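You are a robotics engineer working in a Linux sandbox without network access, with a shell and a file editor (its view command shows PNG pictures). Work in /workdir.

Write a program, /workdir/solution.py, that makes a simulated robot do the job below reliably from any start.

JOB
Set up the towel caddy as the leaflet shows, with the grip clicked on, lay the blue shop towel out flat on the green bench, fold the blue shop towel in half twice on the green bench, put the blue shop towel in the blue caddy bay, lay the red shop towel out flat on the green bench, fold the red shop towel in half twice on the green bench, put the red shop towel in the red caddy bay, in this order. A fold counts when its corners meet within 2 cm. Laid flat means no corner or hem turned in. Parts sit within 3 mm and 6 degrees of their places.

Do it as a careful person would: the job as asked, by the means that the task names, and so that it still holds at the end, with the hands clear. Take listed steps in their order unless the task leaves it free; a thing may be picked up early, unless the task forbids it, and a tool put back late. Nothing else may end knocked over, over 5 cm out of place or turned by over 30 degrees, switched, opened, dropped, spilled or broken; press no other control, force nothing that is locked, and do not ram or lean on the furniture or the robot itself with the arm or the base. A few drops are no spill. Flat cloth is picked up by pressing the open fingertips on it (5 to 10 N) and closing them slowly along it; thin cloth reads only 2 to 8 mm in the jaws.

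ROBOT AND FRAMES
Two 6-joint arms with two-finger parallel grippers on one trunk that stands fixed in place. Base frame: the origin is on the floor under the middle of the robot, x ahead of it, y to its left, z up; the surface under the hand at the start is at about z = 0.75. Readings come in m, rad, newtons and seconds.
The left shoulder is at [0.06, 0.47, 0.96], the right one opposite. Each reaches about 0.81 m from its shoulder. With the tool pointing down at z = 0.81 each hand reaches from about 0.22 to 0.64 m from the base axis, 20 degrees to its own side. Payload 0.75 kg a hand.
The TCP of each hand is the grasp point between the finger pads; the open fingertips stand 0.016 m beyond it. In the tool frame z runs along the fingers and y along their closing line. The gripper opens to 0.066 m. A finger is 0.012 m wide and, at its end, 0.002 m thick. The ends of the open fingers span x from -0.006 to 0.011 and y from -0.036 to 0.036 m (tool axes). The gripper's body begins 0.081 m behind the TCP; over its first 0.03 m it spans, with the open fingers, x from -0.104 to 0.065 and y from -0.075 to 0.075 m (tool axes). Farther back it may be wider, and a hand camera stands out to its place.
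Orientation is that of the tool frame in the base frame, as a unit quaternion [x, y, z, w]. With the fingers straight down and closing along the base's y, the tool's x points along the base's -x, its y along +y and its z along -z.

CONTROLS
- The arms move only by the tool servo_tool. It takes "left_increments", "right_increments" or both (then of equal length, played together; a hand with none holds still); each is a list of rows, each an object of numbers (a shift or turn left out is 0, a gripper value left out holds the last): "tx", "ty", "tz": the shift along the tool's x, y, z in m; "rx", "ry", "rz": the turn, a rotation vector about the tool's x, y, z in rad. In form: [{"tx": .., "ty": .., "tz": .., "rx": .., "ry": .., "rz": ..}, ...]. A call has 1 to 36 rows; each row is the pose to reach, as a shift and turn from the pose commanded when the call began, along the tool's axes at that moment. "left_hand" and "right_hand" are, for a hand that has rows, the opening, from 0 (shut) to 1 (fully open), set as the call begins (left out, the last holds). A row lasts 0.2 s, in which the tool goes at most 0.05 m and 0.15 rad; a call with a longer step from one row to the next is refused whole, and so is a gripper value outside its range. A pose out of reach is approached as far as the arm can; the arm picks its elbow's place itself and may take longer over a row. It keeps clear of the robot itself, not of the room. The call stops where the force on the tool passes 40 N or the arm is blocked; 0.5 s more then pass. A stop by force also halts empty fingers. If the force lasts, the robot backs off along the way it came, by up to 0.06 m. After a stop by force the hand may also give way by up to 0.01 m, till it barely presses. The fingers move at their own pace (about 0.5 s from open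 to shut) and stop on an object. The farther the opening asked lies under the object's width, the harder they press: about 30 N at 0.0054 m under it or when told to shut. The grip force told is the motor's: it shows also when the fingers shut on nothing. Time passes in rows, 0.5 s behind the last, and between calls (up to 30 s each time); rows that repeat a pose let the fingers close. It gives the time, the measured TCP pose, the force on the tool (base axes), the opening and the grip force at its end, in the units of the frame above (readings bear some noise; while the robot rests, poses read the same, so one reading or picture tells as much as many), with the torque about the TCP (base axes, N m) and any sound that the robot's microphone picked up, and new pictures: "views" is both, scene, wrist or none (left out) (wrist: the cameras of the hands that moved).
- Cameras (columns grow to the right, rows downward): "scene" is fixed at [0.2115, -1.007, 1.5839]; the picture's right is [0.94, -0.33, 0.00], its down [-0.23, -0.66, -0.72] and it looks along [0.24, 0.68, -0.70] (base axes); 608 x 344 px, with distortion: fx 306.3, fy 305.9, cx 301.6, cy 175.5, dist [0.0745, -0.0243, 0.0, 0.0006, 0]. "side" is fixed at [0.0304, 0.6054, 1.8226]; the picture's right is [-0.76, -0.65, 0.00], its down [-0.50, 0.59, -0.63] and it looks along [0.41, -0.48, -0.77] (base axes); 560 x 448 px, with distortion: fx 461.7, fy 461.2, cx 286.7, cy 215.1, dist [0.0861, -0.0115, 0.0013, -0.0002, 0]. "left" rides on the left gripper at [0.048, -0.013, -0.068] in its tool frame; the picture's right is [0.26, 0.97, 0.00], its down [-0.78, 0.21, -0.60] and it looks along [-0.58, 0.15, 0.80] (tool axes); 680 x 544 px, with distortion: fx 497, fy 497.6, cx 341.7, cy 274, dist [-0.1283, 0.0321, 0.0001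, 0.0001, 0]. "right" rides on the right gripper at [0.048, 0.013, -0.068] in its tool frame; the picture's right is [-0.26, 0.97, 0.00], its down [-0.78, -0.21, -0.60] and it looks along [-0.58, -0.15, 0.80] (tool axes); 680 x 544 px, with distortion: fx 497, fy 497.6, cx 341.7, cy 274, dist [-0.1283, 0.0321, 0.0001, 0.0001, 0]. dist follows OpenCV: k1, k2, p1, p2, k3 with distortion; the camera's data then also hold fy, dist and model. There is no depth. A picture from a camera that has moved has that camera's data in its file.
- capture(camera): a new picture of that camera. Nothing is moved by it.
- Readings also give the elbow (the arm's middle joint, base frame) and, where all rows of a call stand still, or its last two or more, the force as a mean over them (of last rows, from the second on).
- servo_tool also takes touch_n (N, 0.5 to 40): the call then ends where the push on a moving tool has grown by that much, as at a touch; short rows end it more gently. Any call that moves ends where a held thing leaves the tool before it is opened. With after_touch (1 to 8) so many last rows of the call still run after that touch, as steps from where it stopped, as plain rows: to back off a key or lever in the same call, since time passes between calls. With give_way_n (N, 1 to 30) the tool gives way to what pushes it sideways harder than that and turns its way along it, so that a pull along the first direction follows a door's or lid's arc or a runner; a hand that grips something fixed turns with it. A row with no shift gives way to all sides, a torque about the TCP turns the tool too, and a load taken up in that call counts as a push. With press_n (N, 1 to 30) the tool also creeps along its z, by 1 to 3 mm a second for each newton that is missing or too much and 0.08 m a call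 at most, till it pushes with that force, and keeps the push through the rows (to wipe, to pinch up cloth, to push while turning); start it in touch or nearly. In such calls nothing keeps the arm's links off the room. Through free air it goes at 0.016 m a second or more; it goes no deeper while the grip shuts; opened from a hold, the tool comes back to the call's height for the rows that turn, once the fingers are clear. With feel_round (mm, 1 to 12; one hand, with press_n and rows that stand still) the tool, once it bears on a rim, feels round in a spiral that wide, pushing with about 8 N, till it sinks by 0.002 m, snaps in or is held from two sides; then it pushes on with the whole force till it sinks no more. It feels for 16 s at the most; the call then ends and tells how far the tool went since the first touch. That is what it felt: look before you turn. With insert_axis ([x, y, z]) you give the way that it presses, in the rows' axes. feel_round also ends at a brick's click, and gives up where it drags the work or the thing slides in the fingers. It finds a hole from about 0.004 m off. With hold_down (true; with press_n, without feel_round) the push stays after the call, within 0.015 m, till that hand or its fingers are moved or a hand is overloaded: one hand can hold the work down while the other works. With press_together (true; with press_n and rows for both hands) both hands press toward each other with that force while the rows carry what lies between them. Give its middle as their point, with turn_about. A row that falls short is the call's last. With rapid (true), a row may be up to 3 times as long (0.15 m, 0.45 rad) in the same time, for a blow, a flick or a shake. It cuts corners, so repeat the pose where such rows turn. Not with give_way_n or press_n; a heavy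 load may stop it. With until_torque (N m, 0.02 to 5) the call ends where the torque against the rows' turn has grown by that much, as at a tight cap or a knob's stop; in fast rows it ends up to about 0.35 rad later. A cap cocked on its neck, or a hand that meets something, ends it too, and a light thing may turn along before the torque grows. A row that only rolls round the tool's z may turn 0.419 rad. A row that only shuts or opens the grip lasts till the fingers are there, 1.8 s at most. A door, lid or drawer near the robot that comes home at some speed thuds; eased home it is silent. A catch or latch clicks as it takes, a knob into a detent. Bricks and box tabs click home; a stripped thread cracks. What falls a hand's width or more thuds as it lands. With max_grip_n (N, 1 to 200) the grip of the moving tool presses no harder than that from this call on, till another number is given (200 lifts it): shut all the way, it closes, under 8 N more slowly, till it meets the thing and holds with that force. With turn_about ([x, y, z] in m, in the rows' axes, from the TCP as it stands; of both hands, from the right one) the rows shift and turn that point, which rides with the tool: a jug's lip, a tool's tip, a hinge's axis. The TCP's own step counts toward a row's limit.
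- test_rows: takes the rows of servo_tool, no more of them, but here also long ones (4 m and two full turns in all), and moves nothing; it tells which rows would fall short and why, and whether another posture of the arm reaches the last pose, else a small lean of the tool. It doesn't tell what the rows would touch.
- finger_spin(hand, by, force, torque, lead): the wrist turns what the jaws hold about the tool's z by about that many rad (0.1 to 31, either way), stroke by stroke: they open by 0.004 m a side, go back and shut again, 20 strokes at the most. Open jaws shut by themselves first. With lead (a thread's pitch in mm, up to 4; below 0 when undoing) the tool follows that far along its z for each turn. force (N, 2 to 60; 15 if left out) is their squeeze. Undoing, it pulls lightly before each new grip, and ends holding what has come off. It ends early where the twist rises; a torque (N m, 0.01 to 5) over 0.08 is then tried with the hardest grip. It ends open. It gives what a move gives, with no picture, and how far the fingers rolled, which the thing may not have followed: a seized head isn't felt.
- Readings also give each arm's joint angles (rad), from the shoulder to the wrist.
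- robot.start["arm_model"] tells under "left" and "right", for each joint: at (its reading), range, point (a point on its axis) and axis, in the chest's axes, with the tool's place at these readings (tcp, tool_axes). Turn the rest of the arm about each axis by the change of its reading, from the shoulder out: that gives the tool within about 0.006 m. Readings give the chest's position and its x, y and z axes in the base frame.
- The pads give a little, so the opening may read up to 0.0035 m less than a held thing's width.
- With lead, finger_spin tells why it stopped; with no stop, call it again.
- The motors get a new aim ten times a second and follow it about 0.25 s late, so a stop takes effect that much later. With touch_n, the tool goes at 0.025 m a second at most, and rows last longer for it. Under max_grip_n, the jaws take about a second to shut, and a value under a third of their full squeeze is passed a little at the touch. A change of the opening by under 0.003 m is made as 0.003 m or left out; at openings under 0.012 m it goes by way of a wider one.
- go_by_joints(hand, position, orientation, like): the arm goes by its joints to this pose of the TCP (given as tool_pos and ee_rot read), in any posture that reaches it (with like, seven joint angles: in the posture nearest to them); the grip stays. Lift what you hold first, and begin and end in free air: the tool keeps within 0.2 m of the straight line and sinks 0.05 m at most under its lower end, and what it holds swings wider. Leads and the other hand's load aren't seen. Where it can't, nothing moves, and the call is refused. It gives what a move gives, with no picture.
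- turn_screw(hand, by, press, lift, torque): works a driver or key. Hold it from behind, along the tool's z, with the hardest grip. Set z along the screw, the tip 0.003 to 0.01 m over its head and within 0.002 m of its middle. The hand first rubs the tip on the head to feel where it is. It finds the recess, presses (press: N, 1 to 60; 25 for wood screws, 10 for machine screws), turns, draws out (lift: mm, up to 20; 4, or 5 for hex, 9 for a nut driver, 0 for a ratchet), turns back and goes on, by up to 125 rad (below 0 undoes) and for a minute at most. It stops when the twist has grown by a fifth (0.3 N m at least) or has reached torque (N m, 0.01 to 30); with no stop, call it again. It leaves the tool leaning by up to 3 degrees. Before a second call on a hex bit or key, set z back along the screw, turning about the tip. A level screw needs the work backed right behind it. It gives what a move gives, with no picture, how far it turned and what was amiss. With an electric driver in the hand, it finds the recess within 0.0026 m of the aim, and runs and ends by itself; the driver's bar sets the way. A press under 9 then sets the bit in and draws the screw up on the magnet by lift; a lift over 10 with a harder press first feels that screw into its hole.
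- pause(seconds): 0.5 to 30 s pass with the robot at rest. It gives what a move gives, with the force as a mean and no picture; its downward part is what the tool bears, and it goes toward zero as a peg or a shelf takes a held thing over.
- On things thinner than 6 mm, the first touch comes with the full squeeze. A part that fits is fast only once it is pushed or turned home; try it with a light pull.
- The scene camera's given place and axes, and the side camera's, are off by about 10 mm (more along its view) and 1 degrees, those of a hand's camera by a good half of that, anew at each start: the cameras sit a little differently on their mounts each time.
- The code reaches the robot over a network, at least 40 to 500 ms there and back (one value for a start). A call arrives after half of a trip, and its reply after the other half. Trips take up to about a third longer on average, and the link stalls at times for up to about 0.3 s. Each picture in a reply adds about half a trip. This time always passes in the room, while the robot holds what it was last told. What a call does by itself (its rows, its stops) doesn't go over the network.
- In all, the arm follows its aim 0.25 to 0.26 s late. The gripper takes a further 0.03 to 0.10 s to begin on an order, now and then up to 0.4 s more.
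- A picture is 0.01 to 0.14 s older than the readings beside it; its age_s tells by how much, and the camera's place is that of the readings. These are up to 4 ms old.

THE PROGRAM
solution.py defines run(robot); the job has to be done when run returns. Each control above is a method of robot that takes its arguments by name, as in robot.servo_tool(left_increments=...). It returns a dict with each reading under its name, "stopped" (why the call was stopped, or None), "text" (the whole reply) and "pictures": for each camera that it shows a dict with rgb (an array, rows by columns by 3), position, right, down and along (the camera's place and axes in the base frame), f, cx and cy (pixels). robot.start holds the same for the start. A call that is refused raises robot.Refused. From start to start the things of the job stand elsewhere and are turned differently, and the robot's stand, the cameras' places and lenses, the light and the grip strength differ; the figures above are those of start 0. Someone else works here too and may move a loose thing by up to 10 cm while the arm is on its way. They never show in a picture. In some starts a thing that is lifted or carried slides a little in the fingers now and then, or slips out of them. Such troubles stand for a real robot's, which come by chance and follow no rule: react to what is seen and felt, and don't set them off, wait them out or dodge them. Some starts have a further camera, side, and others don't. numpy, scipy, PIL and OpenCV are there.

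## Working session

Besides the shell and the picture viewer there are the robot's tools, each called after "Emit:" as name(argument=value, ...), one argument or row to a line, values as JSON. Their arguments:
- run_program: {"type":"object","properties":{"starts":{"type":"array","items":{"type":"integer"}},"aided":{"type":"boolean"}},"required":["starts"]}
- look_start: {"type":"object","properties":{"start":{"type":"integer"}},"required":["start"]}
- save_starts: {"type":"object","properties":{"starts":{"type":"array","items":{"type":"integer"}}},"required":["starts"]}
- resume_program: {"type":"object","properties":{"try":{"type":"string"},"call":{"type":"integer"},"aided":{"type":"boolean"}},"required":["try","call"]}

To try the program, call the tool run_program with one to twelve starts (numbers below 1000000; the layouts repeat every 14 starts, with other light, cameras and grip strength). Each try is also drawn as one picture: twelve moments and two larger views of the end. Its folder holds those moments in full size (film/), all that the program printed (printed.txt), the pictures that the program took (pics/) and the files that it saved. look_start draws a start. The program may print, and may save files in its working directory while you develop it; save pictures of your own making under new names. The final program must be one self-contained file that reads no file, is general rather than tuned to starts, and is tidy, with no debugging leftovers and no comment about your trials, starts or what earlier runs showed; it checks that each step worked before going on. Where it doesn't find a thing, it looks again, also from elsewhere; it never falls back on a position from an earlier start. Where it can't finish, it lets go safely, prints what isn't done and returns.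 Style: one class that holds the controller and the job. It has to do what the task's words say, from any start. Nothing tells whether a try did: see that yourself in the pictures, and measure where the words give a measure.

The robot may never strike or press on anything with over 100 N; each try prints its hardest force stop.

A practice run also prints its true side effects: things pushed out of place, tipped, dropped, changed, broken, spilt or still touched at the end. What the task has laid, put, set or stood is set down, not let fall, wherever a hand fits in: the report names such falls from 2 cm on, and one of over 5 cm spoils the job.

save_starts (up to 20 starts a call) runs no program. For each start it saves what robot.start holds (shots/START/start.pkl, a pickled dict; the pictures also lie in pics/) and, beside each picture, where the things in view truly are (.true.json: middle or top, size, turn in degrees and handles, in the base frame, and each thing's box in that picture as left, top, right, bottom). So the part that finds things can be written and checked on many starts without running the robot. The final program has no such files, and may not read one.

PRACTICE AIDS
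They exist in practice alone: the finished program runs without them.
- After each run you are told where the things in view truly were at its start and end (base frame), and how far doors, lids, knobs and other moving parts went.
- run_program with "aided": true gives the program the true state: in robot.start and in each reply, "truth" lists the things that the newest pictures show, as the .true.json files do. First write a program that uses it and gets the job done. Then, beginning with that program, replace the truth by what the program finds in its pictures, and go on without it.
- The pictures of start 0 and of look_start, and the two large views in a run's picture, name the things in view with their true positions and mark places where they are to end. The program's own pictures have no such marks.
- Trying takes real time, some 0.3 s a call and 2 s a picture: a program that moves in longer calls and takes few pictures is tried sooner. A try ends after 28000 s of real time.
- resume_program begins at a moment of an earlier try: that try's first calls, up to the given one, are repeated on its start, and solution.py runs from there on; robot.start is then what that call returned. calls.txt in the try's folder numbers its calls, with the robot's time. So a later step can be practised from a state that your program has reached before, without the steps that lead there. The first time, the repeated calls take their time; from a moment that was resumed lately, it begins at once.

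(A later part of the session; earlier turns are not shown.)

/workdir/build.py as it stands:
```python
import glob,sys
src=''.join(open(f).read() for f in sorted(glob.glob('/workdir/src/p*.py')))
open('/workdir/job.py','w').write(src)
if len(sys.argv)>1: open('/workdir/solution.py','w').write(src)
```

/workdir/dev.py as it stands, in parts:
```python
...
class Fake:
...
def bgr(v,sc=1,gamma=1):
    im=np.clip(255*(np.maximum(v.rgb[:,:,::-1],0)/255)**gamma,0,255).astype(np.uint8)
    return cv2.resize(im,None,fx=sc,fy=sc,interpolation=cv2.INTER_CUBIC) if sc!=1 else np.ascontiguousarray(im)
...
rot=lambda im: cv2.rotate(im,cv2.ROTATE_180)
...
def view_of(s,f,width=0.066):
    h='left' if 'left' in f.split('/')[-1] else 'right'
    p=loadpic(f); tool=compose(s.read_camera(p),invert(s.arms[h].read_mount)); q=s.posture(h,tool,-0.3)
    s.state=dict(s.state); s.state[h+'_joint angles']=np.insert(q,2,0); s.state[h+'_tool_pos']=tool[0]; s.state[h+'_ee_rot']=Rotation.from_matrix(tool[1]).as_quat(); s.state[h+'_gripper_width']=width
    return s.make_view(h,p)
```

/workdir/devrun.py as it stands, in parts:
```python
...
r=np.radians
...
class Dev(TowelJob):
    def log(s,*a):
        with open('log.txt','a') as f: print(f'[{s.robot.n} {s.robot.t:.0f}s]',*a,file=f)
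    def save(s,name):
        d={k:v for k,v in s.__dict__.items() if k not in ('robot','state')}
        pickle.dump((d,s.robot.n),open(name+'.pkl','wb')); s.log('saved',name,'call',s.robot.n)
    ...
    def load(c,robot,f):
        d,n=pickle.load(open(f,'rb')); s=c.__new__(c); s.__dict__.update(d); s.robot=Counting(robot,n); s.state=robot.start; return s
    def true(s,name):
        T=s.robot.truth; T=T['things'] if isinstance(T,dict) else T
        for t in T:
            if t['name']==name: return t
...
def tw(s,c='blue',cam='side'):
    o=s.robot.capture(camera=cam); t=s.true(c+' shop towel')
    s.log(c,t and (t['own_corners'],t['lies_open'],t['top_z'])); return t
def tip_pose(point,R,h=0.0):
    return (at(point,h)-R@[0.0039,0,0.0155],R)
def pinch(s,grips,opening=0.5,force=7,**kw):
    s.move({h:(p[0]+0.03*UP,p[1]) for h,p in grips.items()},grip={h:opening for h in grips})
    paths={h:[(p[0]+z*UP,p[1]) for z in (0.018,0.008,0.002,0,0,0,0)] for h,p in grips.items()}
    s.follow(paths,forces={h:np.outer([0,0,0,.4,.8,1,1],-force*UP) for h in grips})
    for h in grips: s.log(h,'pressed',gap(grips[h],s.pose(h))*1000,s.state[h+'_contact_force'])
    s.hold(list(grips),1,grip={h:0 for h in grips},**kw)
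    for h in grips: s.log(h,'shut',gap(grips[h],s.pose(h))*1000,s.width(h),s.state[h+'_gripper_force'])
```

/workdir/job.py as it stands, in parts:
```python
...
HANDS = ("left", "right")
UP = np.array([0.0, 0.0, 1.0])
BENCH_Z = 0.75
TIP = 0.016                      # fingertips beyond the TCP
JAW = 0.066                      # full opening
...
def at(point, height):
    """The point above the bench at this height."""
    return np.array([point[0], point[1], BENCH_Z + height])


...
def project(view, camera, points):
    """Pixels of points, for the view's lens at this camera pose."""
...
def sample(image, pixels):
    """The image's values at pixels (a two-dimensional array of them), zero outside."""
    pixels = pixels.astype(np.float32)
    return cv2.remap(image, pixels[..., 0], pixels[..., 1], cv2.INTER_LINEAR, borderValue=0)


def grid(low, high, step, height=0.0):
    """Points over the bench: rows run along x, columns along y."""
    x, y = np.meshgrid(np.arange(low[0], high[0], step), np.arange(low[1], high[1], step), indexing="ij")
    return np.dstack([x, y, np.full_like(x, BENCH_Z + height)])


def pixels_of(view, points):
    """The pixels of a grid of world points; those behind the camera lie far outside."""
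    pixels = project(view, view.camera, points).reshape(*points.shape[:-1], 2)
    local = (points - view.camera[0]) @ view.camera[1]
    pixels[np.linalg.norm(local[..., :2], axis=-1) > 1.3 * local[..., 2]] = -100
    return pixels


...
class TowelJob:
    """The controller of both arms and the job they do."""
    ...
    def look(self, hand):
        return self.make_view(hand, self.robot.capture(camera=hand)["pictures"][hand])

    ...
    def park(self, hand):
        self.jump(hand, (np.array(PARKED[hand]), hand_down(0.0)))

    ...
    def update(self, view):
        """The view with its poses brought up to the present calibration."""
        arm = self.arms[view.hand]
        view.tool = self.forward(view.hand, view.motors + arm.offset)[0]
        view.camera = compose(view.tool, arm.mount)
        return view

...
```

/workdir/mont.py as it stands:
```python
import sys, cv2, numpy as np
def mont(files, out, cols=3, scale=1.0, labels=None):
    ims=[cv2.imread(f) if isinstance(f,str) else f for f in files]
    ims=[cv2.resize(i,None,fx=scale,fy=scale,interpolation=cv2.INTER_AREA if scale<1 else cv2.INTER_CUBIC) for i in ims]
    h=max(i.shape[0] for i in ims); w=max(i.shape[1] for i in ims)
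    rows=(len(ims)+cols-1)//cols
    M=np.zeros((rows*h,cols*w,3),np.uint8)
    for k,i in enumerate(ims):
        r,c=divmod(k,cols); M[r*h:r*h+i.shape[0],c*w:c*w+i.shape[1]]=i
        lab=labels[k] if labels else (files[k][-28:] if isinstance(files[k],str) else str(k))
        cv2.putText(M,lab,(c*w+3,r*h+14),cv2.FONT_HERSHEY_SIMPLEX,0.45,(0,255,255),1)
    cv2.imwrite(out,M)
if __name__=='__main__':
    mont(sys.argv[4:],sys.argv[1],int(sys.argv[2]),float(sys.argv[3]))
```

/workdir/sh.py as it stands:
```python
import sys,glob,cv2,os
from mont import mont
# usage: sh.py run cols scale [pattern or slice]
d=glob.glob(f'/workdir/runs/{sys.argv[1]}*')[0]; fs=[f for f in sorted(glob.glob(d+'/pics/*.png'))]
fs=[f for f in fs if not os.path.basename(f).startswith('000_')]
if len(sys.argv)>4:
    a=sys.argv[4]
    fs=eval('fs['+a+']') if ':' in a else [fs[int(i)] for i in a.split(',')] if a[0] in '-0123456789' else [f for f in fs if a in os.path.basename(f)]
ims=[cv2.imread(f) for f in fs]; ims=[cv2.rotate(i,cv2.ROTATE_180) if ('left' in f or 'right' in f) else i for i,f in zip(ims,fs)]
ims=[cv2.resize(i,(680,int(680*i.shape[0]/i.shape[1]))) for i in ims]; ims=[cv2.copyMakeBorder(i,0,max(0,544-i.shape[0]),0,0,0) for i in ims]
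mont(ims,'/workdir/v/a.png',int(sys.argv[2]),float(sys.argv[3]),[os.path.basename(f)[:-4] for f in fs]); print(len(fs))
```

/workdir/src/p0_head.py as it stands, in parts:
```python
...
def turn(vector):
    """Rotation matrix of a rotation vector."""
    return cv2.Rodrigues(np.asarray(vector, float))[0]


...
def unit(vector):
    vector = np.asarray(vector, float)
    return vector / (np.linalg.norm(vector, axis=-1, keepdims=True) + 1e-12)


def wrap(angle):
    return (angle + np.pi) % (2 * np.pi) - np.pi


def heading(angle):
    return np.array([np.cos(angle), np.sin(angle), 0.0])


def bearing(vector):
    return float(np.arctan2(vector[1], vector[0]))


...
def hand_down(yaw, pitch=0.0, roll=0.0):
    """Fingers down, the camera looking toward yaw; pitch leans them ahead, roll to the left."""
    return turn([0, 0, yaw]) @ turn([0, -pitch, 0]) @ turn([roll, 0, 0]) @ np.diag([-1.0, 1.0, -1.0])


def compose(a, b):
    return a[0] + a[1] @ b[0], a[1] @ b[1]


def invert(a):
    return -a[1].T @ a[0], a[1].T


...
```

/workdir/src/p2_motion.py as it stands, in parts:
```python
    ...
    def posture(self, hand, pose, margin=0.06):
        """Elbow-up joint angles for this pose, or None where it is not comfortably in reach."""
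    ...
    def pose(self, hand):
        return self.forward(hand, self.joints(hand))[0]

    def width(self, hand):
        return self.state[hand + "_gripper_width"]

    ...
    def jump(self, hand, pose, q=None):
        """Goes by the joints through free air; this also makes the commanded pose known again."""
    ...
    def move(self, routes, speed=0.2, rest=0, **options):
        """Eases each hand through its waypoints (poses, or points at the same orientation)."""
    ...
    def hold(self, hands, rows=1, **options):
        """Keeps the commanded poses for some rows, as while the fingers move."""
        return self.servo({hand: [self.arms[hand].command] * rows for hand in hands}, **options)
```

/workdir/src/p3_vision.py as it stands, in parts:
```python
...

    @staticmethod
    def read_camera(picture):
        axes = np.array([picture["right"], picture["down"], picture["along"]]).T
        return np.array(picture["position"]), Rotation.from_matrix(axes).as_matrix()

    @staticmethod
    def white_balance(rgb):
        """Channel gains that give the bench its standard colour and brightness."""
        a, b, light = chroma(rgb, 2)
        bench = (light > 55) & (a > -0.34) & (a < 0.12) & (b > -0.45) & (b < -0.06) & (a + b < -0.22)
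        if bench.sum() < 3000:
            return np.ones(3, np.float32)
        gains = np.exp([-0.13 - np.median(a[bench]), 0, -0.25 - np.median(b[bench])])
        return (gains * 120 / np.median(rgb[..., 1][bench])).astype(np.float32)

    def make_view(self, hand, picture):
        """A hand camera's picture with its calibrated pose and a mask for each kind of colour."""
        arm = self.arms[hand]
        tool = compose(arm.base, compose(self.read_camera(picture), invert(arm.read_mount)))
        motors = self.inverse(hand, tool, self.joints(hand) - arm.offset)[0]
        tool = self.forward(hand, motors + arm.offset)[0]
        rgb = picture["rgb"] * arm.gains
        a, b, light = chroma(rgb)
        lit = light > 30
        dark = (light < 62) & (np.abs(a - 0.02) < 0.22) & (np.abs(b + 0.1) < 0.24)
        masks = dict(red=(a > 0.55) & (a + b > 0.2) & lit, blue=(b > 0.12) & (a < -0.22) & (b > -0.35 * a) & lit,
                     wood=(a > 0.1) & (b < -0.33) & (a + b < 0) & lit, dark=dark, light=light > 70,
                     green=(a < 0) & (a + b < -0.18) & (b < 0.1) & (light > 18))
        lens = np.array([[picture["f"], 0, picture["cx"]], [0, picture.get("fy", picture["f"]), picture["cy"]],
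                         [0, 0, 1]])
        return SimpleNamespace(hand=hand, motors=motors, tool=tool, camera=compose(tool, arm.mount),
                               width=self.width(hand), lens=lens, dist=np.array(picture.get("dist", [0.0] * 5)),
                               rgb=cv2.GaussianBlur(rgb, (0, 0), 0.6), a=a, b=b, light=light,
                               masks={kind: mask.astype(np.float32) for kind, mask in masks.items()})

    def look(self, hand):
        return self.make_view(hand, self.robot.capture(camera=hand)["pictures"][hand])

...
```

View /workdir/v/a.png

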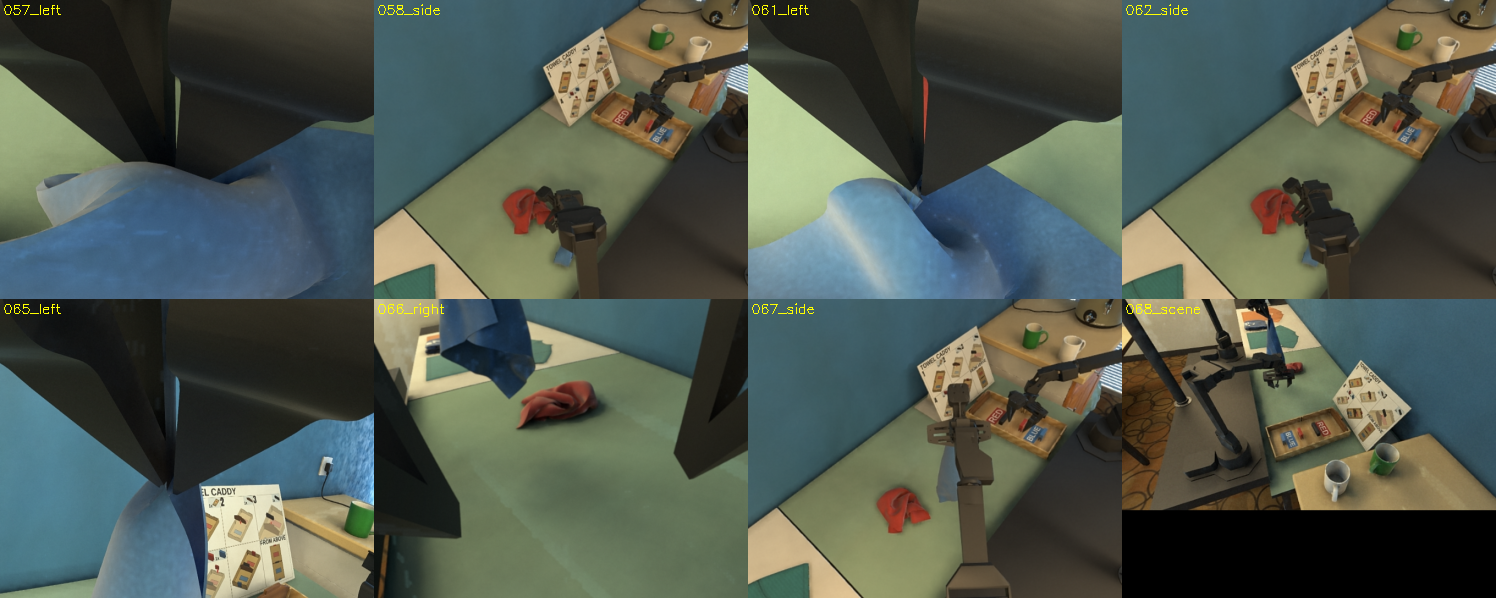

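```bash
cd /workdir
cat > solution.py <<'EOF'
import sys; sys.path.insert(0,'/workdir')
from devrun import *
@guarded
def run(robot):
    s=Dev.load(robot,'/workdir/runs/010_start0/a.pkl')
    s.jump('right',(np.array([.27,-.3,1.0]),hand_down(r(30),r(0))))
    R=hand_down(r(0),r(10))
    s.move({'left':[(np.array([.44,-.02,1.16]),hand_down(r(-45),r(45))),(np.array([.44,-.02,1.1]),hand_down(r(-45),r(45))),(np.array([.34,.0,.92]),hand_down(r(-30),r(10))),(np.array([.24,.1,.79]),hand_down(r(-30),r(0))),(np.array([.22,.12,.77]),hand_down(r(-30),r(0)))]},speed=0.15)
    s.hold(['left'],3,grip={'left':.5}); s.move({'left':s.pose('left')[0]+.15*UP}); s.park('left')
    s.jump('right',(np.array([.33,-.08,1.1]),hand_down(r(45),r(-20)))); s.look('right'); tw(s)
EOF
```

```text
(no output)
```

Emit:
resume_program(
  try="010_start0",
  call=54,
  aided=true,
)

```text
start 0: the program ran to its end; ended at 106 s after 5 calls; force stops 0; side effects: none; picture: runs/011_start0/film.png
truly, at the start (base frame, m): towel caddy middle [0.417, -0.388, 0.772], turned -86.0 degrees; caddy divider middle [0.607, -0.374, 0.792], turned -86.0 degrees; blue name clip middle [0.28, -0.398, 0.776], turned -86.0 degrees; red name clip middle [0.375, -0.391, 0.776], turned -86.0 degrees; divider grip middle [0.467, -0.384, 0.769], turned -86.0 degrees; blue shop towel middle [0.297, 0.231, 0.768], its own corners [[0.32, 0.31, 0.751], [0.263, 0.245, 0.751], [0.245, 0.111, 0.751], [0.38, 0.222, 0.751]], 24% lying open; green bench top [0.52, -0.05, 0.75], turned -90.0 degrees; blue caddy bay top [0.318, -0.395, 0.756], turned -86.0 degrees; red shop towel middle [0.499, 0.257, 0.767], its own corners [[0.396, 0.22, 0.752], [0.456, 0.223, 0.751], [0.594, 0.3, 0.751], [0.478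, 0.359, 0.751]], 28% lying open; red caddy bay top [0.511, -0.381, 0.756], turned -86.0 degrees
truly, at the end (base frame, m): towel caddy middle [0.417, -0.388, 0.772], turned -86.0 degrees; caddy divider middle [0.607, -0.374, 0.792], turned -86.0 degrees; blue name clip middle [0.28, -0.398, 0.776], turned -86.0 degrees; red name clip middle [0.375, -0.391, 0.776], turned -86.0 degrees; divider grip middle [0.467, -0.384, 0.769], turned -86.0 degrees; blue shop towel middle [0.332, 0.052, 0.762], its own corners [[0.314, -0.048, 0.782], [0.457, 0.019, 0.751], [0.322, 0.026, 0.756], [0.222, 0.121, 0.775]], 35% lying open; green bench top [0.52, -0.05, 0.75], turned -90.0 degrees; blue caddy bay top [0.318, -0.395, 0.756], turned -86.0 degrees; red shop towel middle [0.499, 0.257, 0.767], its own corners [[0.396, 0.22, 0.752], [0.456, 0.223, 0.751], [0.594, 0.3, 0.751], [0.478, 0.359, 0.751]], 28% lying open; red caddy bay top [0.511, -0.381, 0.756], turned -86.0 degrees
FAILED see log
```

```bash
cd /workdir; cat runs/011*/log.txt; python3 sh.py 011 2 0.8
```

```text
Traceback (most recent call last):
  File "/workdir/devrun.py", line 33, in run
    try: f(robot)
         ~^^^^^^^
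  File "solution.py", line 10, in run
    s.jump('right',(np.array([.33,-.08,1.1]),hand_down(r(45),r(-20)))); s.look('right'); tw(s)
    ~~~~~~^^^^^^^^^^^^^^^^^^^^^^^^^^^^^^^^^^^^^^^^^^^^^^^^^^^^^^^^^^^^
  File "/workdir/job.py", line 308, in jump
    raise JobError(f"the {hand} hand cannot reach {np.round(pose[0], 2)}")
job.JobError: the right hand cannot reach [ 0.33 -0.08  1.1 ]
1
```

View /workdir/v/a.png

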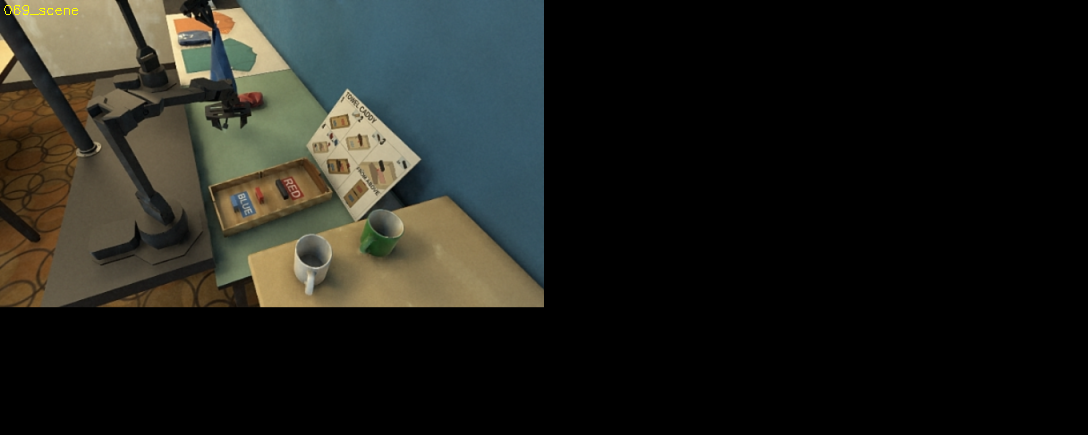

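```bash
cd /workdir && ls runs/011_start0/film; python3 -c "
import cv2; im=cv2.imread('runs/011_start0/film.png'); print(im.shape)"
```

```text
00_70s.png
01_77s.png
02_77s.png
03_83s.png
04_90s.png
05_90s.png
06_92s.png
07_92s.png
08_100s.png
09_106s.png
10_106s.png
11_106s.png
(1000, 1280, 3)
```

View /workdir/runs/011_start0/film.png

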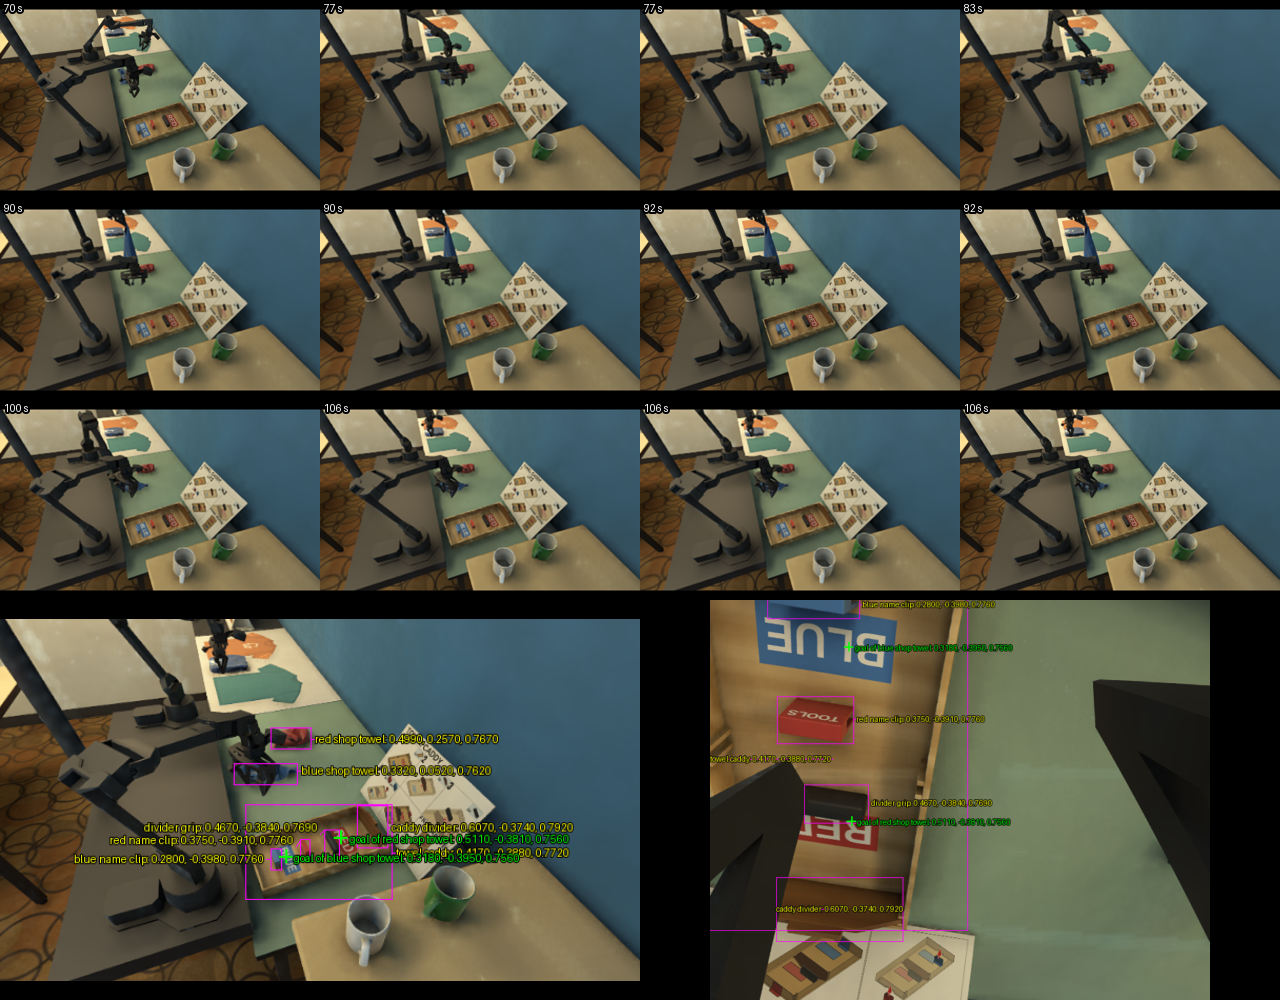

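```bash
cd /workdir && python3 - <<'EOF'
p='src/p3_vision.py'; s=open(p).read()
s=s.replace('''    @staticmethod
    def trace(''','''    def vantage(self, hand, target, distance, spin=None):
        """A reachable pose whose camera looks at the target from as steeply above as it can.

        spin, if given, is the bearing that the picture's lower edge should have.
        """
        arm, options = self.arms[hand], []
        toward = bearing(target - arm.points[1])
        for lean in np.radians(np.arange(0, 50, 6)):
            for swing, yaw in itertools.product((0, -0.7, 0.7, np.pi)[:4 if lean else 1], np.arange(-3, 3.1, 0.25)):
                tilt = turn(-lean * heading(toward + swing + np.pi / 2))
                rotation = tilt @ turn([0, 0, toward + yaw + np.pi / 2]) @ np.diag([1.0, -1.0, -1.0])
                pose = compose((target - distance * rotation[:, 2], rotation), invert(arm.mount))
                cost = lean + (0.08 * abs(yaw) if spin is None else 0.5 * abs(wrap(toward + yaw - spin)))
                options.append((cost, pose))
        for _, pose in sorted(options, key=lambda option: option[0]):
            q = self.posture(hand, pose, 0.15)
            if q is not None and abs(q[5]) < 2.6 and abs(q[3]) < 1.3 and self.clear_of_room(pose):
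                return pose
        return None

    @staticmethod
    def clear_of_room(pose):
        """Whether the gripper's body and camera keep off the bench, the leaflet and the side table."""
        body = pose[0] + np.array(list(itertools.product((-0.105, 0.07), (-0.075, 0.075), (-0.081, -0.14)))) @ pose[1].T
        x, y, z = np.vstack([body, pose[0] + TIP * pose[1][:, 2]]).T
        return not ((z[:8] < BENCH_Z + 0.012).any() or (x > 0.8).any() or (y < -0.63).any()
                    or ((x > 0.64 + 0.45 * (z - BENCH_Z)) & (y < -0.15) & (z < 1.04)).any())

    @staticmethod
    def trace(''')
s=s.replace('''        return SimpleNamespace(hand=hand, motors''','''        masks["seen"] = ~self.finger_shadow(lens, dist, arm.mount, self.width(hand), rgb.shape[:2])
        return SimpleNamespace(hand=hand, motors''')
s=s.replace('''                         [0, 0, 1]])
''','''                         [0, 0, 1]])
        dist = np.array(picture.get("dist", [0.0] * 5))
''').replace('''lens=lens, dist=np.array(picture.get("dist", [0.0] * 5)),''','''lens=lens, dist=dist,''')
s=s.replace('''    def look(self, hand):''','''    @staticmethod
    def finger_shadow(lens, dist, mount, width, shape):
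        """The pixels that the hand's own fingers hide."""
        mask = np.zeros(shape, np.uint8)
        for side in (-1, 1):
            outline = [(x, side * (width / 2 + y), z) for z, xs, ys in (
                (0.017, (-0.002, 0.0095), (-0.001, 0.003)), (-0.03, (-0.019, 0.019), (-0.001, 0.024)),
                (-0.055, (-0.028, 0.022), (-0.001, 0.034))) for x in xs for y in ys]
            edges = np.concatenate([np.linspace(a, b, 6) for a, b in itertools.combinations(outline, 2)])
            pixels = project(SimpleNamespace(lens=lens, dist=dist), mount, edges)
            cv2.fillConvexPoly(mask, cv2.convexHull(np.clip(pixels, -3000, 3000).astype(np.int32)), 1)
        return mask > 0

    def look(self, hand):''')
open(p,'w').write(s)
EOF
python3 build.py; cat > t12.py <<'EOF'
from dev import *
s=TowelJob(Fake(0)); s.__dict__.update(pickle.load(open('runs/009_start0/cal.pkl','rb'))[0]); print(s.arms['left'].low,s.arms['left'].high)
ims=[]
for f,w in ((sorted(glob.glob('runs/009_start0/pics/*left.png'))[-1],.066),('runs/010_start0/pics/066_right.png',.066),('runs/010_start0/pics/061_left.png',.002)):
    v=view_of(s,f,w); im=bgr(v); im[v.masks['seen']==0]+=np.uint8([0,0,80]); ims.append(rot(im))
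mont(ims,'v/a.png',3,0.6)
for h in HANDS:
  for T in ([.38,0,.75],[.5,.1,.75],[.25,-.15,.75],[.5,.26,.75],[.3,.25,.75]):
    for d in (.2,.4):
        t=time.time(); p=s.vantage(h,np.array(T),d)
        if p is None: print(h,T,d,None); continue
        c=compose(p,s.arms[h].mount); print(h,T,d,p[0]*100,round(np.degrees(np.arccos(-c[1][2,2]))),s.posture(h,p),round(time.time()-t,2))
EOF
python3 t12.py
```

```text
[-3.1 -1.8  0.  -3.1 -1.8 -3.1] [3.1 1.2 3.1 3.1 2.2 3.1]/workdir/t12.py:12: RuntimeWarning: invalid value encountered in arccos
  c=compose(p,s.arms[h].mount); print(h,T,d,p[0]*100,round(np.degrees(np.arccos(-c[1][2,2]))),s.posture(h,p),round(time.time()-t,2))
Traceback (most recent call last):
  File "/workdir/t12.py", line 12, in <module>
    c=compose(p,s.arms[h].mount); print(h,T,d,p[0]*100,round(np.degrees(np.arccos(-c[1][2,2]))),s.posture(h,p),round(time.time()-t,2))
                                                       ~~~~~^^^^^^^^^^^^^^^^^^^^^^^^^^^^^^^^^^^
ValueError: cannot convert float NaN to integer
```

View /workdir/v/a.png

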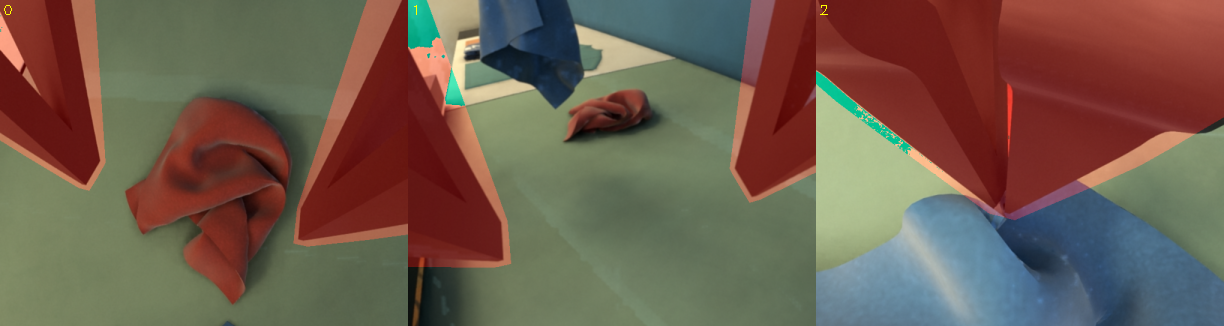

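```bash
cd /workdir && sed -i 's/np.arccos(-c\[1\]\[2,2\])/np.arccos(min(1,-c[1][2,2]))/' t12.py && python3 t12.py
```

```text
[-3.1 -1.8  0.  -3.1 -1.8 -3.1] [3.1 1.2 3.1 3.1 2.2 3.1]
left [0.38, 0, 0.75] 0.2 [38.  -0.3 87. ] 0 [ 1.2  0.9  0.9 -0.7  1.4 -1.7] 0.02
left [0.38, 0, 0.75] 0.4 [ 37.8  -0.2 107. ] 0 [ 1.2  0.6  0.9 -0.6  1.4 -2.3] 0.02
left [0.5, 0.1, 0.75] 0.2 [50.   9.7 87. ] 0 [ 0.9  0.9  0.9 -0.7  1.4 -1.7] 0.02
left [0.5, 0.1, 0.75] 0.4 [ 49.9   9.7 107. ] 0 [ 0.9  0.6  0.8 -0.6  1.4 -2.3] 0.02
left [0.25, -0.15, 0.75] 0.2 [ 24.7 -15.1  87. ] 0 [ 1.4  0.9  1.  -0.6  0.9 -2.4] 0.02
left [0.25, -0.15, 0.75] 0.4 [ 23.8 -11.9 106.9] 6 [ 1.4  0.6  0.9 -0.5  1.1 -2.5] 0.02
left [0.5, 0.26, 0.75] 0.2 [50.3 25.9 87. ] 0 [ 0.6  0.9  0.9 -0.5  1.8 -1.1] 0.02
left [0.5, 0.26, 0.75] 0.4 [ 50.2  25.8 107. ] 0 [ 0.7  0.6  0.8 -0.7  1.9 -1.7] 0.02
left [0.3, 0.25, 0.75] 0.2 [30.3 25.1 87. ] 0 [ 0.7  0.5  1.6 -0.   1.6 -0.3] 0.02
left [0.3, 0.25, 0.75] 0.4 [ 30.2  24.8 107. ] 0 [ 1.   0.2  1.5 -0.5  2.  -1.1] 0.02
right [0.38, 0, 0.75] 0.2 [37.7 -0.3 88.4] 0 [0.8 0.9 1.  0.7 1.4 1.1] 0.02
right [0.38, 0, 0.75] 0.4 [ 37.6  -0.1 108.4] 0 [0.8 0.6 0.8 0.6 1.4 1.8] 0.02
right [0.5, 0.1, 0.75] 0.2 [47.9  7.8 88.1] 12 [0.8 0.9 0.9 0.7 0.8 1.7] 0.02
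right [0.5, 0.1, 0.75] 0.4 [ 45.3   4.6 107.6] 12 [0.8 0.6 0.9 0.4 0.9 2.3] 0.02
right [0.25, -0.15, 0.75] 0.2 [ 25.4 -15.2  88.4] 0 [ 1.   0.6  1.4  0.   1.8 -0.3] 0.02
right [0.25, -0.15, 0.75] 0.4 [ 24.9 -15.4 108.4] 0 [0.8 0.2 1.3 0.6 1.9 0.8] 0.02
right [0.5, 0.26, 0.75] 0.2 None
right [0.5, 0.26, 0.75] 0.4 [ 42.6  14.6 105.5] 24 [1.  0.7 0.8 0.2 0.6 2.6] 0.02
right [0.3, 0.25, 0.75] 0.2 [28.3 21.  87.7] 18 [1.1 1.  0.8 0.8 0.7 1.6] 0.02
right [0.3, 0.25, 0.75] 0.4 [ 26.3  15.1 106.7] 18 [1.1 0.6 0.9 0.6 0.9 1.8] 0.02
```

```bash
cd /workdir && cat >> devrun.py <<'EOF'
def ortho(views,centre,half=0.24,step=0.0008,h=0.001):
    G=grid(np.array(centre[:2])-half,np.array(centre[:2])+half,step,h); acc=0; w=0
    for v in views:
        px=pixels_of(v,G); m=(sample(v.masks['seen'],px)>0.99)*(1.0 if v is views[0] else 1e-3)+1e-7; acc=acc+sample(v.rgb,px)*m[...,None]; w=w+m
    return np.ascontiguousarray(np.clip(acc/w[...,None],0,255).astype(np.uint8)[::-1,::-1,::-1])
def snap(s,hand,centre,c='blue',d=0.42,half=0.24,two=False):
    centre=at(centre,0); V=[]
    for spin in (None,np.pi/2*(1 if hand=='right' else -1))[:1+two]:
        s.jump(hand,s.vantage(hand,centre,d,spin)); V.append(s.look(hand))
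    step=half/300; im=ortho(V,centre,half,step); t=s.robot.truth and s.true(c+' shop towel')
    if t:
        s.log(c,t['own_corners'],t['lies_open'],t['top_z'])
        for k,p in enumerate(t['own_corners']):
            u=(int((centre[1]+half-p[1])/step),int((centre[0]+half-p[0])/step)); cv2.circle(im,u,3,(0,255,255),1); cv2.putText(im,str(k),(u[0]+6,u[1]),0,0.4,(0,255,255))
    cv2.imwrite(f'o_{s.robot.n:03d}.png',im); return t
EOF
cat > so.py <<'EOF'
import sys,glob,os,cv2
from mont import mont
fs=sum([sorted(glob.glob(f'/workdir/runs/{k}*/o_*.png')) for k in sys.argv[1].split(',')],[])
if len(sys.argv)>4: fs=eval('fs['+sys.argv[4]+']')
mont(fs,'/workdir/v/a.png',int(sys.argv[2]),float(sys.argv[3]),[f.split('/')[-2][:3]+f.split('/')[-2][9:]+' '+os.path.basename(f)[2:-4] for f in fs]); print(len(fs))
EOF
cat > solution.py <<'EOF'
import sys; sys.path.insert(0,'/workdir')
from devrun import *
@guarded
def run(robot):
    s=Dev.load(robot,'/workdir/runs/009_start0/cal.pkl')
    A=np.array([.38,.222,0]); B=np.array([.245,.111,0])
    # left takes A, and drags it so that both corners come into the shared space
    R=hand_down(r(0)); P=tip_pose(A+0.022*heading(r(180)),R)
    s.jump('left',(P[0]+.12*UP,R)); 
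    RB=hand_down(r(60),r(20)); PB=tip_pose(B+0.022*heading(r(40)),RB)
    pinch(s,{'left':P},0.45,max_grip_n=30)
    s.move({'left':[P[0]+.04*UP,P[0]+[0.0,0,.06]]})
    s.move({'left':(P[0]+[0.0,0,.06],hand_down(r(-20),r(10),r(-20)))})
    s.jump('right',(PB[0]+[0,-.05,.12],RB))
    pinch(s,{'right':PB},0.45,max_grip_n=30)
    s.move({'right':PB[0]+.05*UP})
    def both(x,z,half,yc=-0.01,pitch=0):
        return {'left':(np.array([x,yc+half,z]),hand_down(r(-45),r(pitch))),'right':(np.array([x,yc-half,z]),hand_down(r(45),r(pitch)))}
    def seq(*L): return {h:[l[h] for l in L] for h in HANDS}
    s.move(seq(both(.33,.9,.105,.08,10),both(.36,1.06,.11,0,25),both(.48,1.06,.12,-0.01,30)),rest=3); tw(s); s.log(s.width('left'),s.width('right'))
    s.save('up')
    s.move(seq(both(.5,1.02,.122,pitch=30),both(.45,.93,.122,pitch=15),both(.36,.83,.122),both(.28,.785,.122),both(.25,.772,.122)),speed=0.15); tw(s)
    s.hold(HANDS,3,grip={h:.5 for h in HANDS}); s.move({h:s.pose(h)[0]+.12*UP for h in HANDS},grip={h:.5 for h in HANDS})
    s.hold(HANDS,1,grip={h:1 for h in HANDS})
    s.park('right'); snap(s,'left',[.38,0],two=True); s.park('left'); s.save('flat')
EOF
```

```text
(no output)
```

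Emit:
resume_program(
  try="009_start0",
  call=39,
  aided=true,
)

```text
start 0: the program ran to its end; ended at 118 s after 24 calls; force stops 0; side effects: none; picture: runs/012_start0/film.png
truly, at the start (base frame, m): towel caddy middle [0.417, -0.388, 0.772], turned -86.0 degrees; caddy divider middle [0.607, -0.374, 0.792], turned -86.0 degrees; blue name clip middle [0.28, -0.398, 0.776], turned -86.0 degrees; red name clip middle [0.375, -0.391, 0.776], turned -86.0 degrees; divider grip middle [0.467, -0.384, 0.769], turned -86.0 degrees; blue shop towel middle [0.297, 0.231, 0.768], its own corners [[0.32, 0.31, 0.751], [0.263, 0.245, 0.751], [0.245, 0.111, 0.751], [0.38, 0.222, 0.751]], 24% lying open; green bench top [0.52, -0.05, 0.75], turned -90.0 degrees; blue caddy bay top [0.318, -0.395, 0.756], turned -86.0 degrees; red shop towel middle [0.499, 0.257, 0.767], its own corners [[0.396, 0.22, 0.752], [0.456, 0.223, 0.751], [0.594, 0.3, 0.751], [0.478, 0.359, 0.751]], 28% lying open; red caddy bay top [0.511, -0.381, 0.756], turned -86.0 degrees
truly, at the end (base frame, m): towel caddy middle [0.417, -0.388, 0.772], turned -86.0 degrees; caddy divider middle [0.607, -0.374, 0.792], turned -86.0 degrees; blue name clip middle [0.28, -0.398, 0.776], turned -86.0 degrees; red name clip middle [0.375, -0.391, 0.776], turned -86.0 degrees; divider grip middle [0.467, -0.384, 0.769], turned -86.0 degrees; blue shop towel middle [0.327, -0.007, 0.753], its own corners [[0.467, 0.125, 0.751], [0.429, -0.144, 0.751], [0.241, -0.144, 0.76], [0.273, 0.113, 0.764]], 78% lying open; green bench top [0.52, -0.05, 0.75], turned -90.0 degrees; blue caddy bay top [0.318, -0.395, 0.756], turned -86.0 degrees; red shop towel middle [0.499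, 0.257, 0.767], its own corners [[0.396, 0.22, 0.752], [0.456, 0.223, 0.751], [0.594, 0.3, 0.751], [0.478, 0.359, 0.751]], 28% lying open; red caddy bay top [0.511, -0.381, 0.756], turned -86.0 degrees; mug middle [0.39, -0.77, 0.972], turned -120.0 degrees; mug middle [0.57, -0.75, 0.972], turned -160.0 degrees
```

```bash
cd /workdir; cat runs/012*/log.txt; python3 so.py 012 1 1
```

```text
[42 78s] left pressed [-0.6054  0.8464 -0.8344 -0.9864  1.2047  2.6866] [3.3, -2.2, 20.8]
[43 80s] left shut [-0.7019  0.3416 -0.8324 -2.9856  1.2092  4.6779] 0.0018 30.2
[48 89s] right pressed [-0.5776  0.074   2.5038  0.7201 -2.7236  1.0924] [1.3, 3.2, 7.6]
[49 90s] right shut [-0.3777 -0.1267  2.5087  0.7305 -2.7296  1.076 ] 0.0023 30.5
[52 96s] blue ([[0.52, 0.113, 0.816], [0.472, -0.137, 0.84], [0.465, -0.143, 1.056], [0.497, 0.096, 1.064]], 0.12, 1.073)
[52 96s] 0.0016 0.0023
[52 96s] saved up call 52
[54 101s] blue ([[0.468, 0.125, 0.751], [0.429, -0.144, 0.751], [0.233, -0.137, 0.774], [0.266, 0.098, 0.765]], 0.77, 0.778)
[62 115s] blue [[0.467, 0.125, 0.751], [0.429, -0.144, 0.751], [0.241, -0.144, 0.76], [0.273, 0.113, 0.764]] 0.78 0.773
[63 118s] saved flat call 63
1
```

View /workdir/v/a.png

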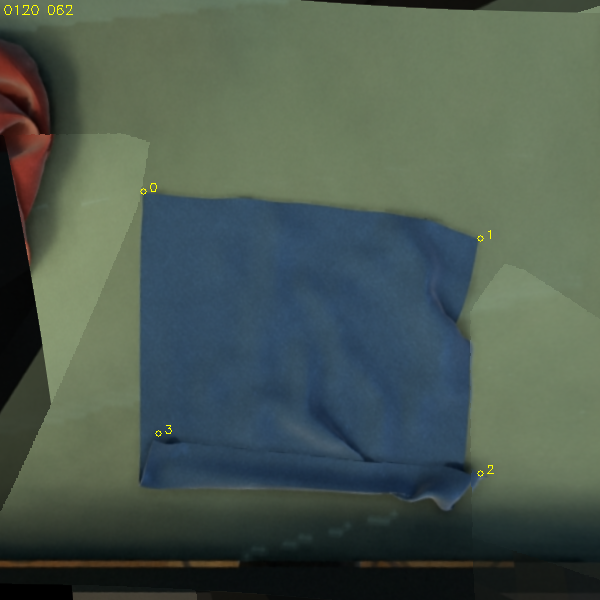

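```bash
cd /workdir && cat >> devrun.py <<'EOF'
def corners(s,c='blue'):
    C=np.array(s.true(c+' shop towel')['own_corners']); C[:,2]=.75; return C
def two(x,z,half,yc=0.0,lean=0,pitch=10):
    """both hands holding a hem along y, closing along x; lean>0: fingers point to +x. x,z are of the fingertips"""
    out={}
    for h,sd in (('left',1),('right',-1)):
        R=turn([0,-r(lean),0])@hand_down(-sd*np.pi/2,r(pitch)); out[h]=tip_pose([x,yc+sd*half],R,z)
    return out
def seq(*L): return {h:[l[h] for l in L] for h in L[0]}
def hemgrips(A,B,inward,inset=0.016,w=0.03,out=0.004,pitch=10):
    """A left corner, B right corner"""
    G={}; e=unit(B-A); n=np.cross(UP,e); n*=np.sign(n@inward)
    for h,P,d in (('left',A,e),('right',B,-e)):
        G[h]=tip_pose(P+d*inset+n*(w/2-out),hand_down(bearing(d),r(pitch)))
    return G
EOF
cat > solution.py <<'EOF'
import sys; sys.path.insert(0,'/workdir')
from devrun import *
@guarded
def run(robot):
    s=Dev.load(robot,'/workdir/runs/012_start0/flat.pkl'); tw(s); C=corners(s)
    X=np.array([1.,0,0])
    def grab(G,w=0.03):
        for h in G: s.jump(h,(G[h][0]+.1*UP,G[h][1]))
        pinch(s,G,w/JAW,force=5,max_grip_n=30)
    def drop(d):
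        s.hold(HANDS,3,grip={h:.3 for h in HANDS}); s.move({h:[s.pose(h)[0]+d*.03+.015*UP,s.pose(h)[0]+d*.04+.1*UP] for h in HANDS}); s.hold(HANDS,1,grip={h:1 for h in HANDS})
        s.park('right'); snap(s,'left',[.38,0],two=True); s.park('left')
    grab(hemgrips(C[0],C[1],-X)); s.look('left'); s.look('right')
    s.move(seq(two(.43,.06,.12),two(.33,.22,.121),two(.27,.31,.122)),rest=3); s.look('left'); s.look('right'); tw(s)
    s.move(seq(two(.23,.28,.122),two(.25,.22,.122),two(.31,.13,.122),two(.40,.05,.122),two(.46,.02,.122,lean=-15),two(.51,.006,.122,lean=-20)),speed=.15); s.look('left'); s.look('right'); tw(s)
    drop(X); s.save('flat2'); C=corners(s)
    grab(hemgrips(C[0],C[1],-X)); s.look('left'); s.look('right')
    s.move(seq(two(.46,.06,.12),two(.42,.22,.121),two(.45,.31,.122,lean=20),two(.58,.31,.122,lean=35)),rest=3); tw(s)
    s.move(seq(two(.58,.26,.122,lean=35),two(.55,.20,.122,lean=35),two(.49,.12,.122,lean=35),two(.40,.05,.122,lean=35),two(.30,.02,.122,lean=35),two(.24,.006,.122,lean=35)),speed=.15); s.look('left'); s.look('right'); tw(s)
    drop(-X); s.save('flat3')
EOF
```

```text
(no output)
```

Emit:
resume_program(
  try="012_start0",
  call=63,
  aided=true,
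)

```text
start 0: the program ran to its end; ended at 139 s after 12 calls; force stops 0; side effects: blue towel is still touched; picture: runs/013_start0/film.png
truly, at the start (base frame, m): towel caddy middle [0.417, -0.388, 0.772], turned -86.0 degrees; caddy divider middle [0.607, -0.374, 0.792], turned -86.0 degrees; blue name clip middle [0.28, -0.398, 0.776], turned -86.0 degrees; red name clip middle [0.375, -0.391, 0.776], turned -86.0 degrees; divider grip middle [0.467, -0.384, 0.769], turned -86.0 degrees; blue shop towel middle [0.297, 0.231, 0.768], its own corners [[0.32, 0.31, 0.751], [0.263, 0.245, 0.751], [0.245, 0.111, 0.751], [0.38, 0.222, 0.751]], 24% lying open; green bench top [0.52, -0.05, 0.75], turned -90.0 degrees; blue caddy bay top [0.318, -0.395, 0.756], turned -86.0 degrees; red shop towel middle [0.499, 0.257, 0.767], its own corners [[0.396, 0.22, 0.752], [0.456, 0.223, 0.751], [0.594, 0.3, 0.751], [0.478, 0.359, 0.751]], 28% lying open; red caddy bay top [0.511, -0.381, 0.756], turned -86.0 degrees
truly, at the end (base frame, m): towel caddy middle [0.417, -0.388, 0.772], turned -86.0 degrees; caddy divider middle [0.607, -0.374, 0.792], turned -86.0 degrees; blue name clip middle [0.28, -0.398, 0.776], turned -86.0 degrees; red name clip middle [0.375, -0.391, 0.776], turned -86.0 degrees; divider grip middle [0.467, -0.384, 0.769], turned -86.0 degrees; blue shop towel middle [0.27, -0.001, 0.947], its own corners [[0.272, 0.14, 1.069], [0.272, -0.134, 1.061], [0.261, -0.137, 0.815], [0.257, 0.128, 0.815]], 9% lying open; green bench top [0.52, -0.05, 0.75], turned -90.0 degrees; blue caddy bay top [0.318, -0.395, 0.756], turned -86.0 degrees; red shop towel middle [0.499, 0.257, 0.767], its own corners [[0.396, 0.22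, 0.752], [0.456, 0.223, 0.751], [0.594, 0.3, 0.751], [0.478, 0.359, 0.751]], 28% lying open; red caddy bay top [0.511, -0.381, 0.756], turned -86.0 degrees
FAILED see log
```

```bash
cd /workdir; cat runs/013*/log.txt; python3 so.py 013 2 1; cp v/a.png v/b.png; python3 sh.py 013 4 0.5
```

```text
[64 0s] blue ([[0.467, 0.125, 0.751], [0.429, -0.144, 0.751], [0.241, -0.144, 0.76], [0.273, 0.113, 0.764]], 0.78, 0.773)
[68 126s] left pressed [-0.375   1.4487 -0.0879  1.7224  2.3004  0.6809] [-3.8, 2.4, 16.2]
[68 126s] right pressed [-0.0962 -0.3865  2.2112  4.4169 -3.2796  2.9453] [5.8, 3.4, 18.5]
[69 132s] left shut [-0.6696  1.0422 -0.0836 -0.9659  2.622   2.2081] 0.0022 29.9
[69 132s] right shut [-2.4813  1.2381  2.2037  4.9281  2.0956  6.2575] 0.0033 5.4
[75 137s] blue ([[0.272, 0.14, 1.068], [0.272, -0.134, 1.061], [0.257, -0.137, 0.816], [0.252, 0.128, 0.815]], 0.08, 1.074)
Traceback (most recent call last):
  File "/workdir/devrun.py", line 33, in run
    try: f(robot)
         ~^^^^^^^
  File "solution.py", line 15, in run
    s.move(seq(two(.23,.28,.122),two(.25,.22,.122),two(.31,.13,.122),two(.40,.05,.122),two(.46,.02,.122,lean=-15),two(.51,.006,.122,lean=-20)),speed=.15); s.look('left'); s.look('right'); tw(s)
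    ~~~~~~^^^^^^^^^^^^^^^^^^^^^^^^^^^^^^^^^^^^^^^^^^^^^^^^^^^^^^^^^^^^^^^^^^^^^^^^^^^^^^^^^^^^^^^^^^^^^^^^^^^^^^^^^^^^^^^^^^^^^^^^^^^^^^^^^^^^^^^^^^^^^^^
  File "/workdir/job.py", line 357, in move
    return self.follow(paths, **options)
           ~~~~~~~~~~~^^^^^^^^^^^^^^^^^^
  File "/workdir/job.py", line 335, in follow
    commands[hand], arm.way = self.commands(hand, path, np.broadcast_to(push, (len(path), 3)))
                              ~~~~~~~~~~~~~^^^^^^^^^^^^^^^^^^^^^^^^^^^^^^^^^^^^^^^^^^^^^^^^^^^
  File "/workdir/job.py", line 267, in commands
    raise JobError(f"the {hand} hand cannot reach {np.round(pose[0], 2)}")
job.JobError: the left hand cannot reach [0.52 0.12 0.77]
6Traceback (most recent call last):
  File "/workdir/so.py", line 5, in <module>
    mont(fs,'/workdir/v/a.png',int(sys.argv[2]),float(sys.argv[3]),[f.split('/')[-2][:3]+f.split('/')[-2][9:]+' '+os.path.basename(f)[2:-4] for f in fs]); print(len(fs))
    ~~~~^^^^^^^^^^^^^^^^^^^^^^^^^^^^^^^^^^^^^^^^^^^^^^^^^^^^^^^^^^^^^^^^^^^^^^^^^^^^^^^^^^^^^^^^^^^^^^^^^^^^^^^^^^^^^^^^^^^^^^^^^^^^^^^^^^^^^^^^^^^^^^^^^
  File "/workdir/mont.py", line 5, in mont
    h=max(i.shape[0] for i in ims); w=max(i.shape[1] for i in ims)
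ValueError: max() iterable argument is empty
```

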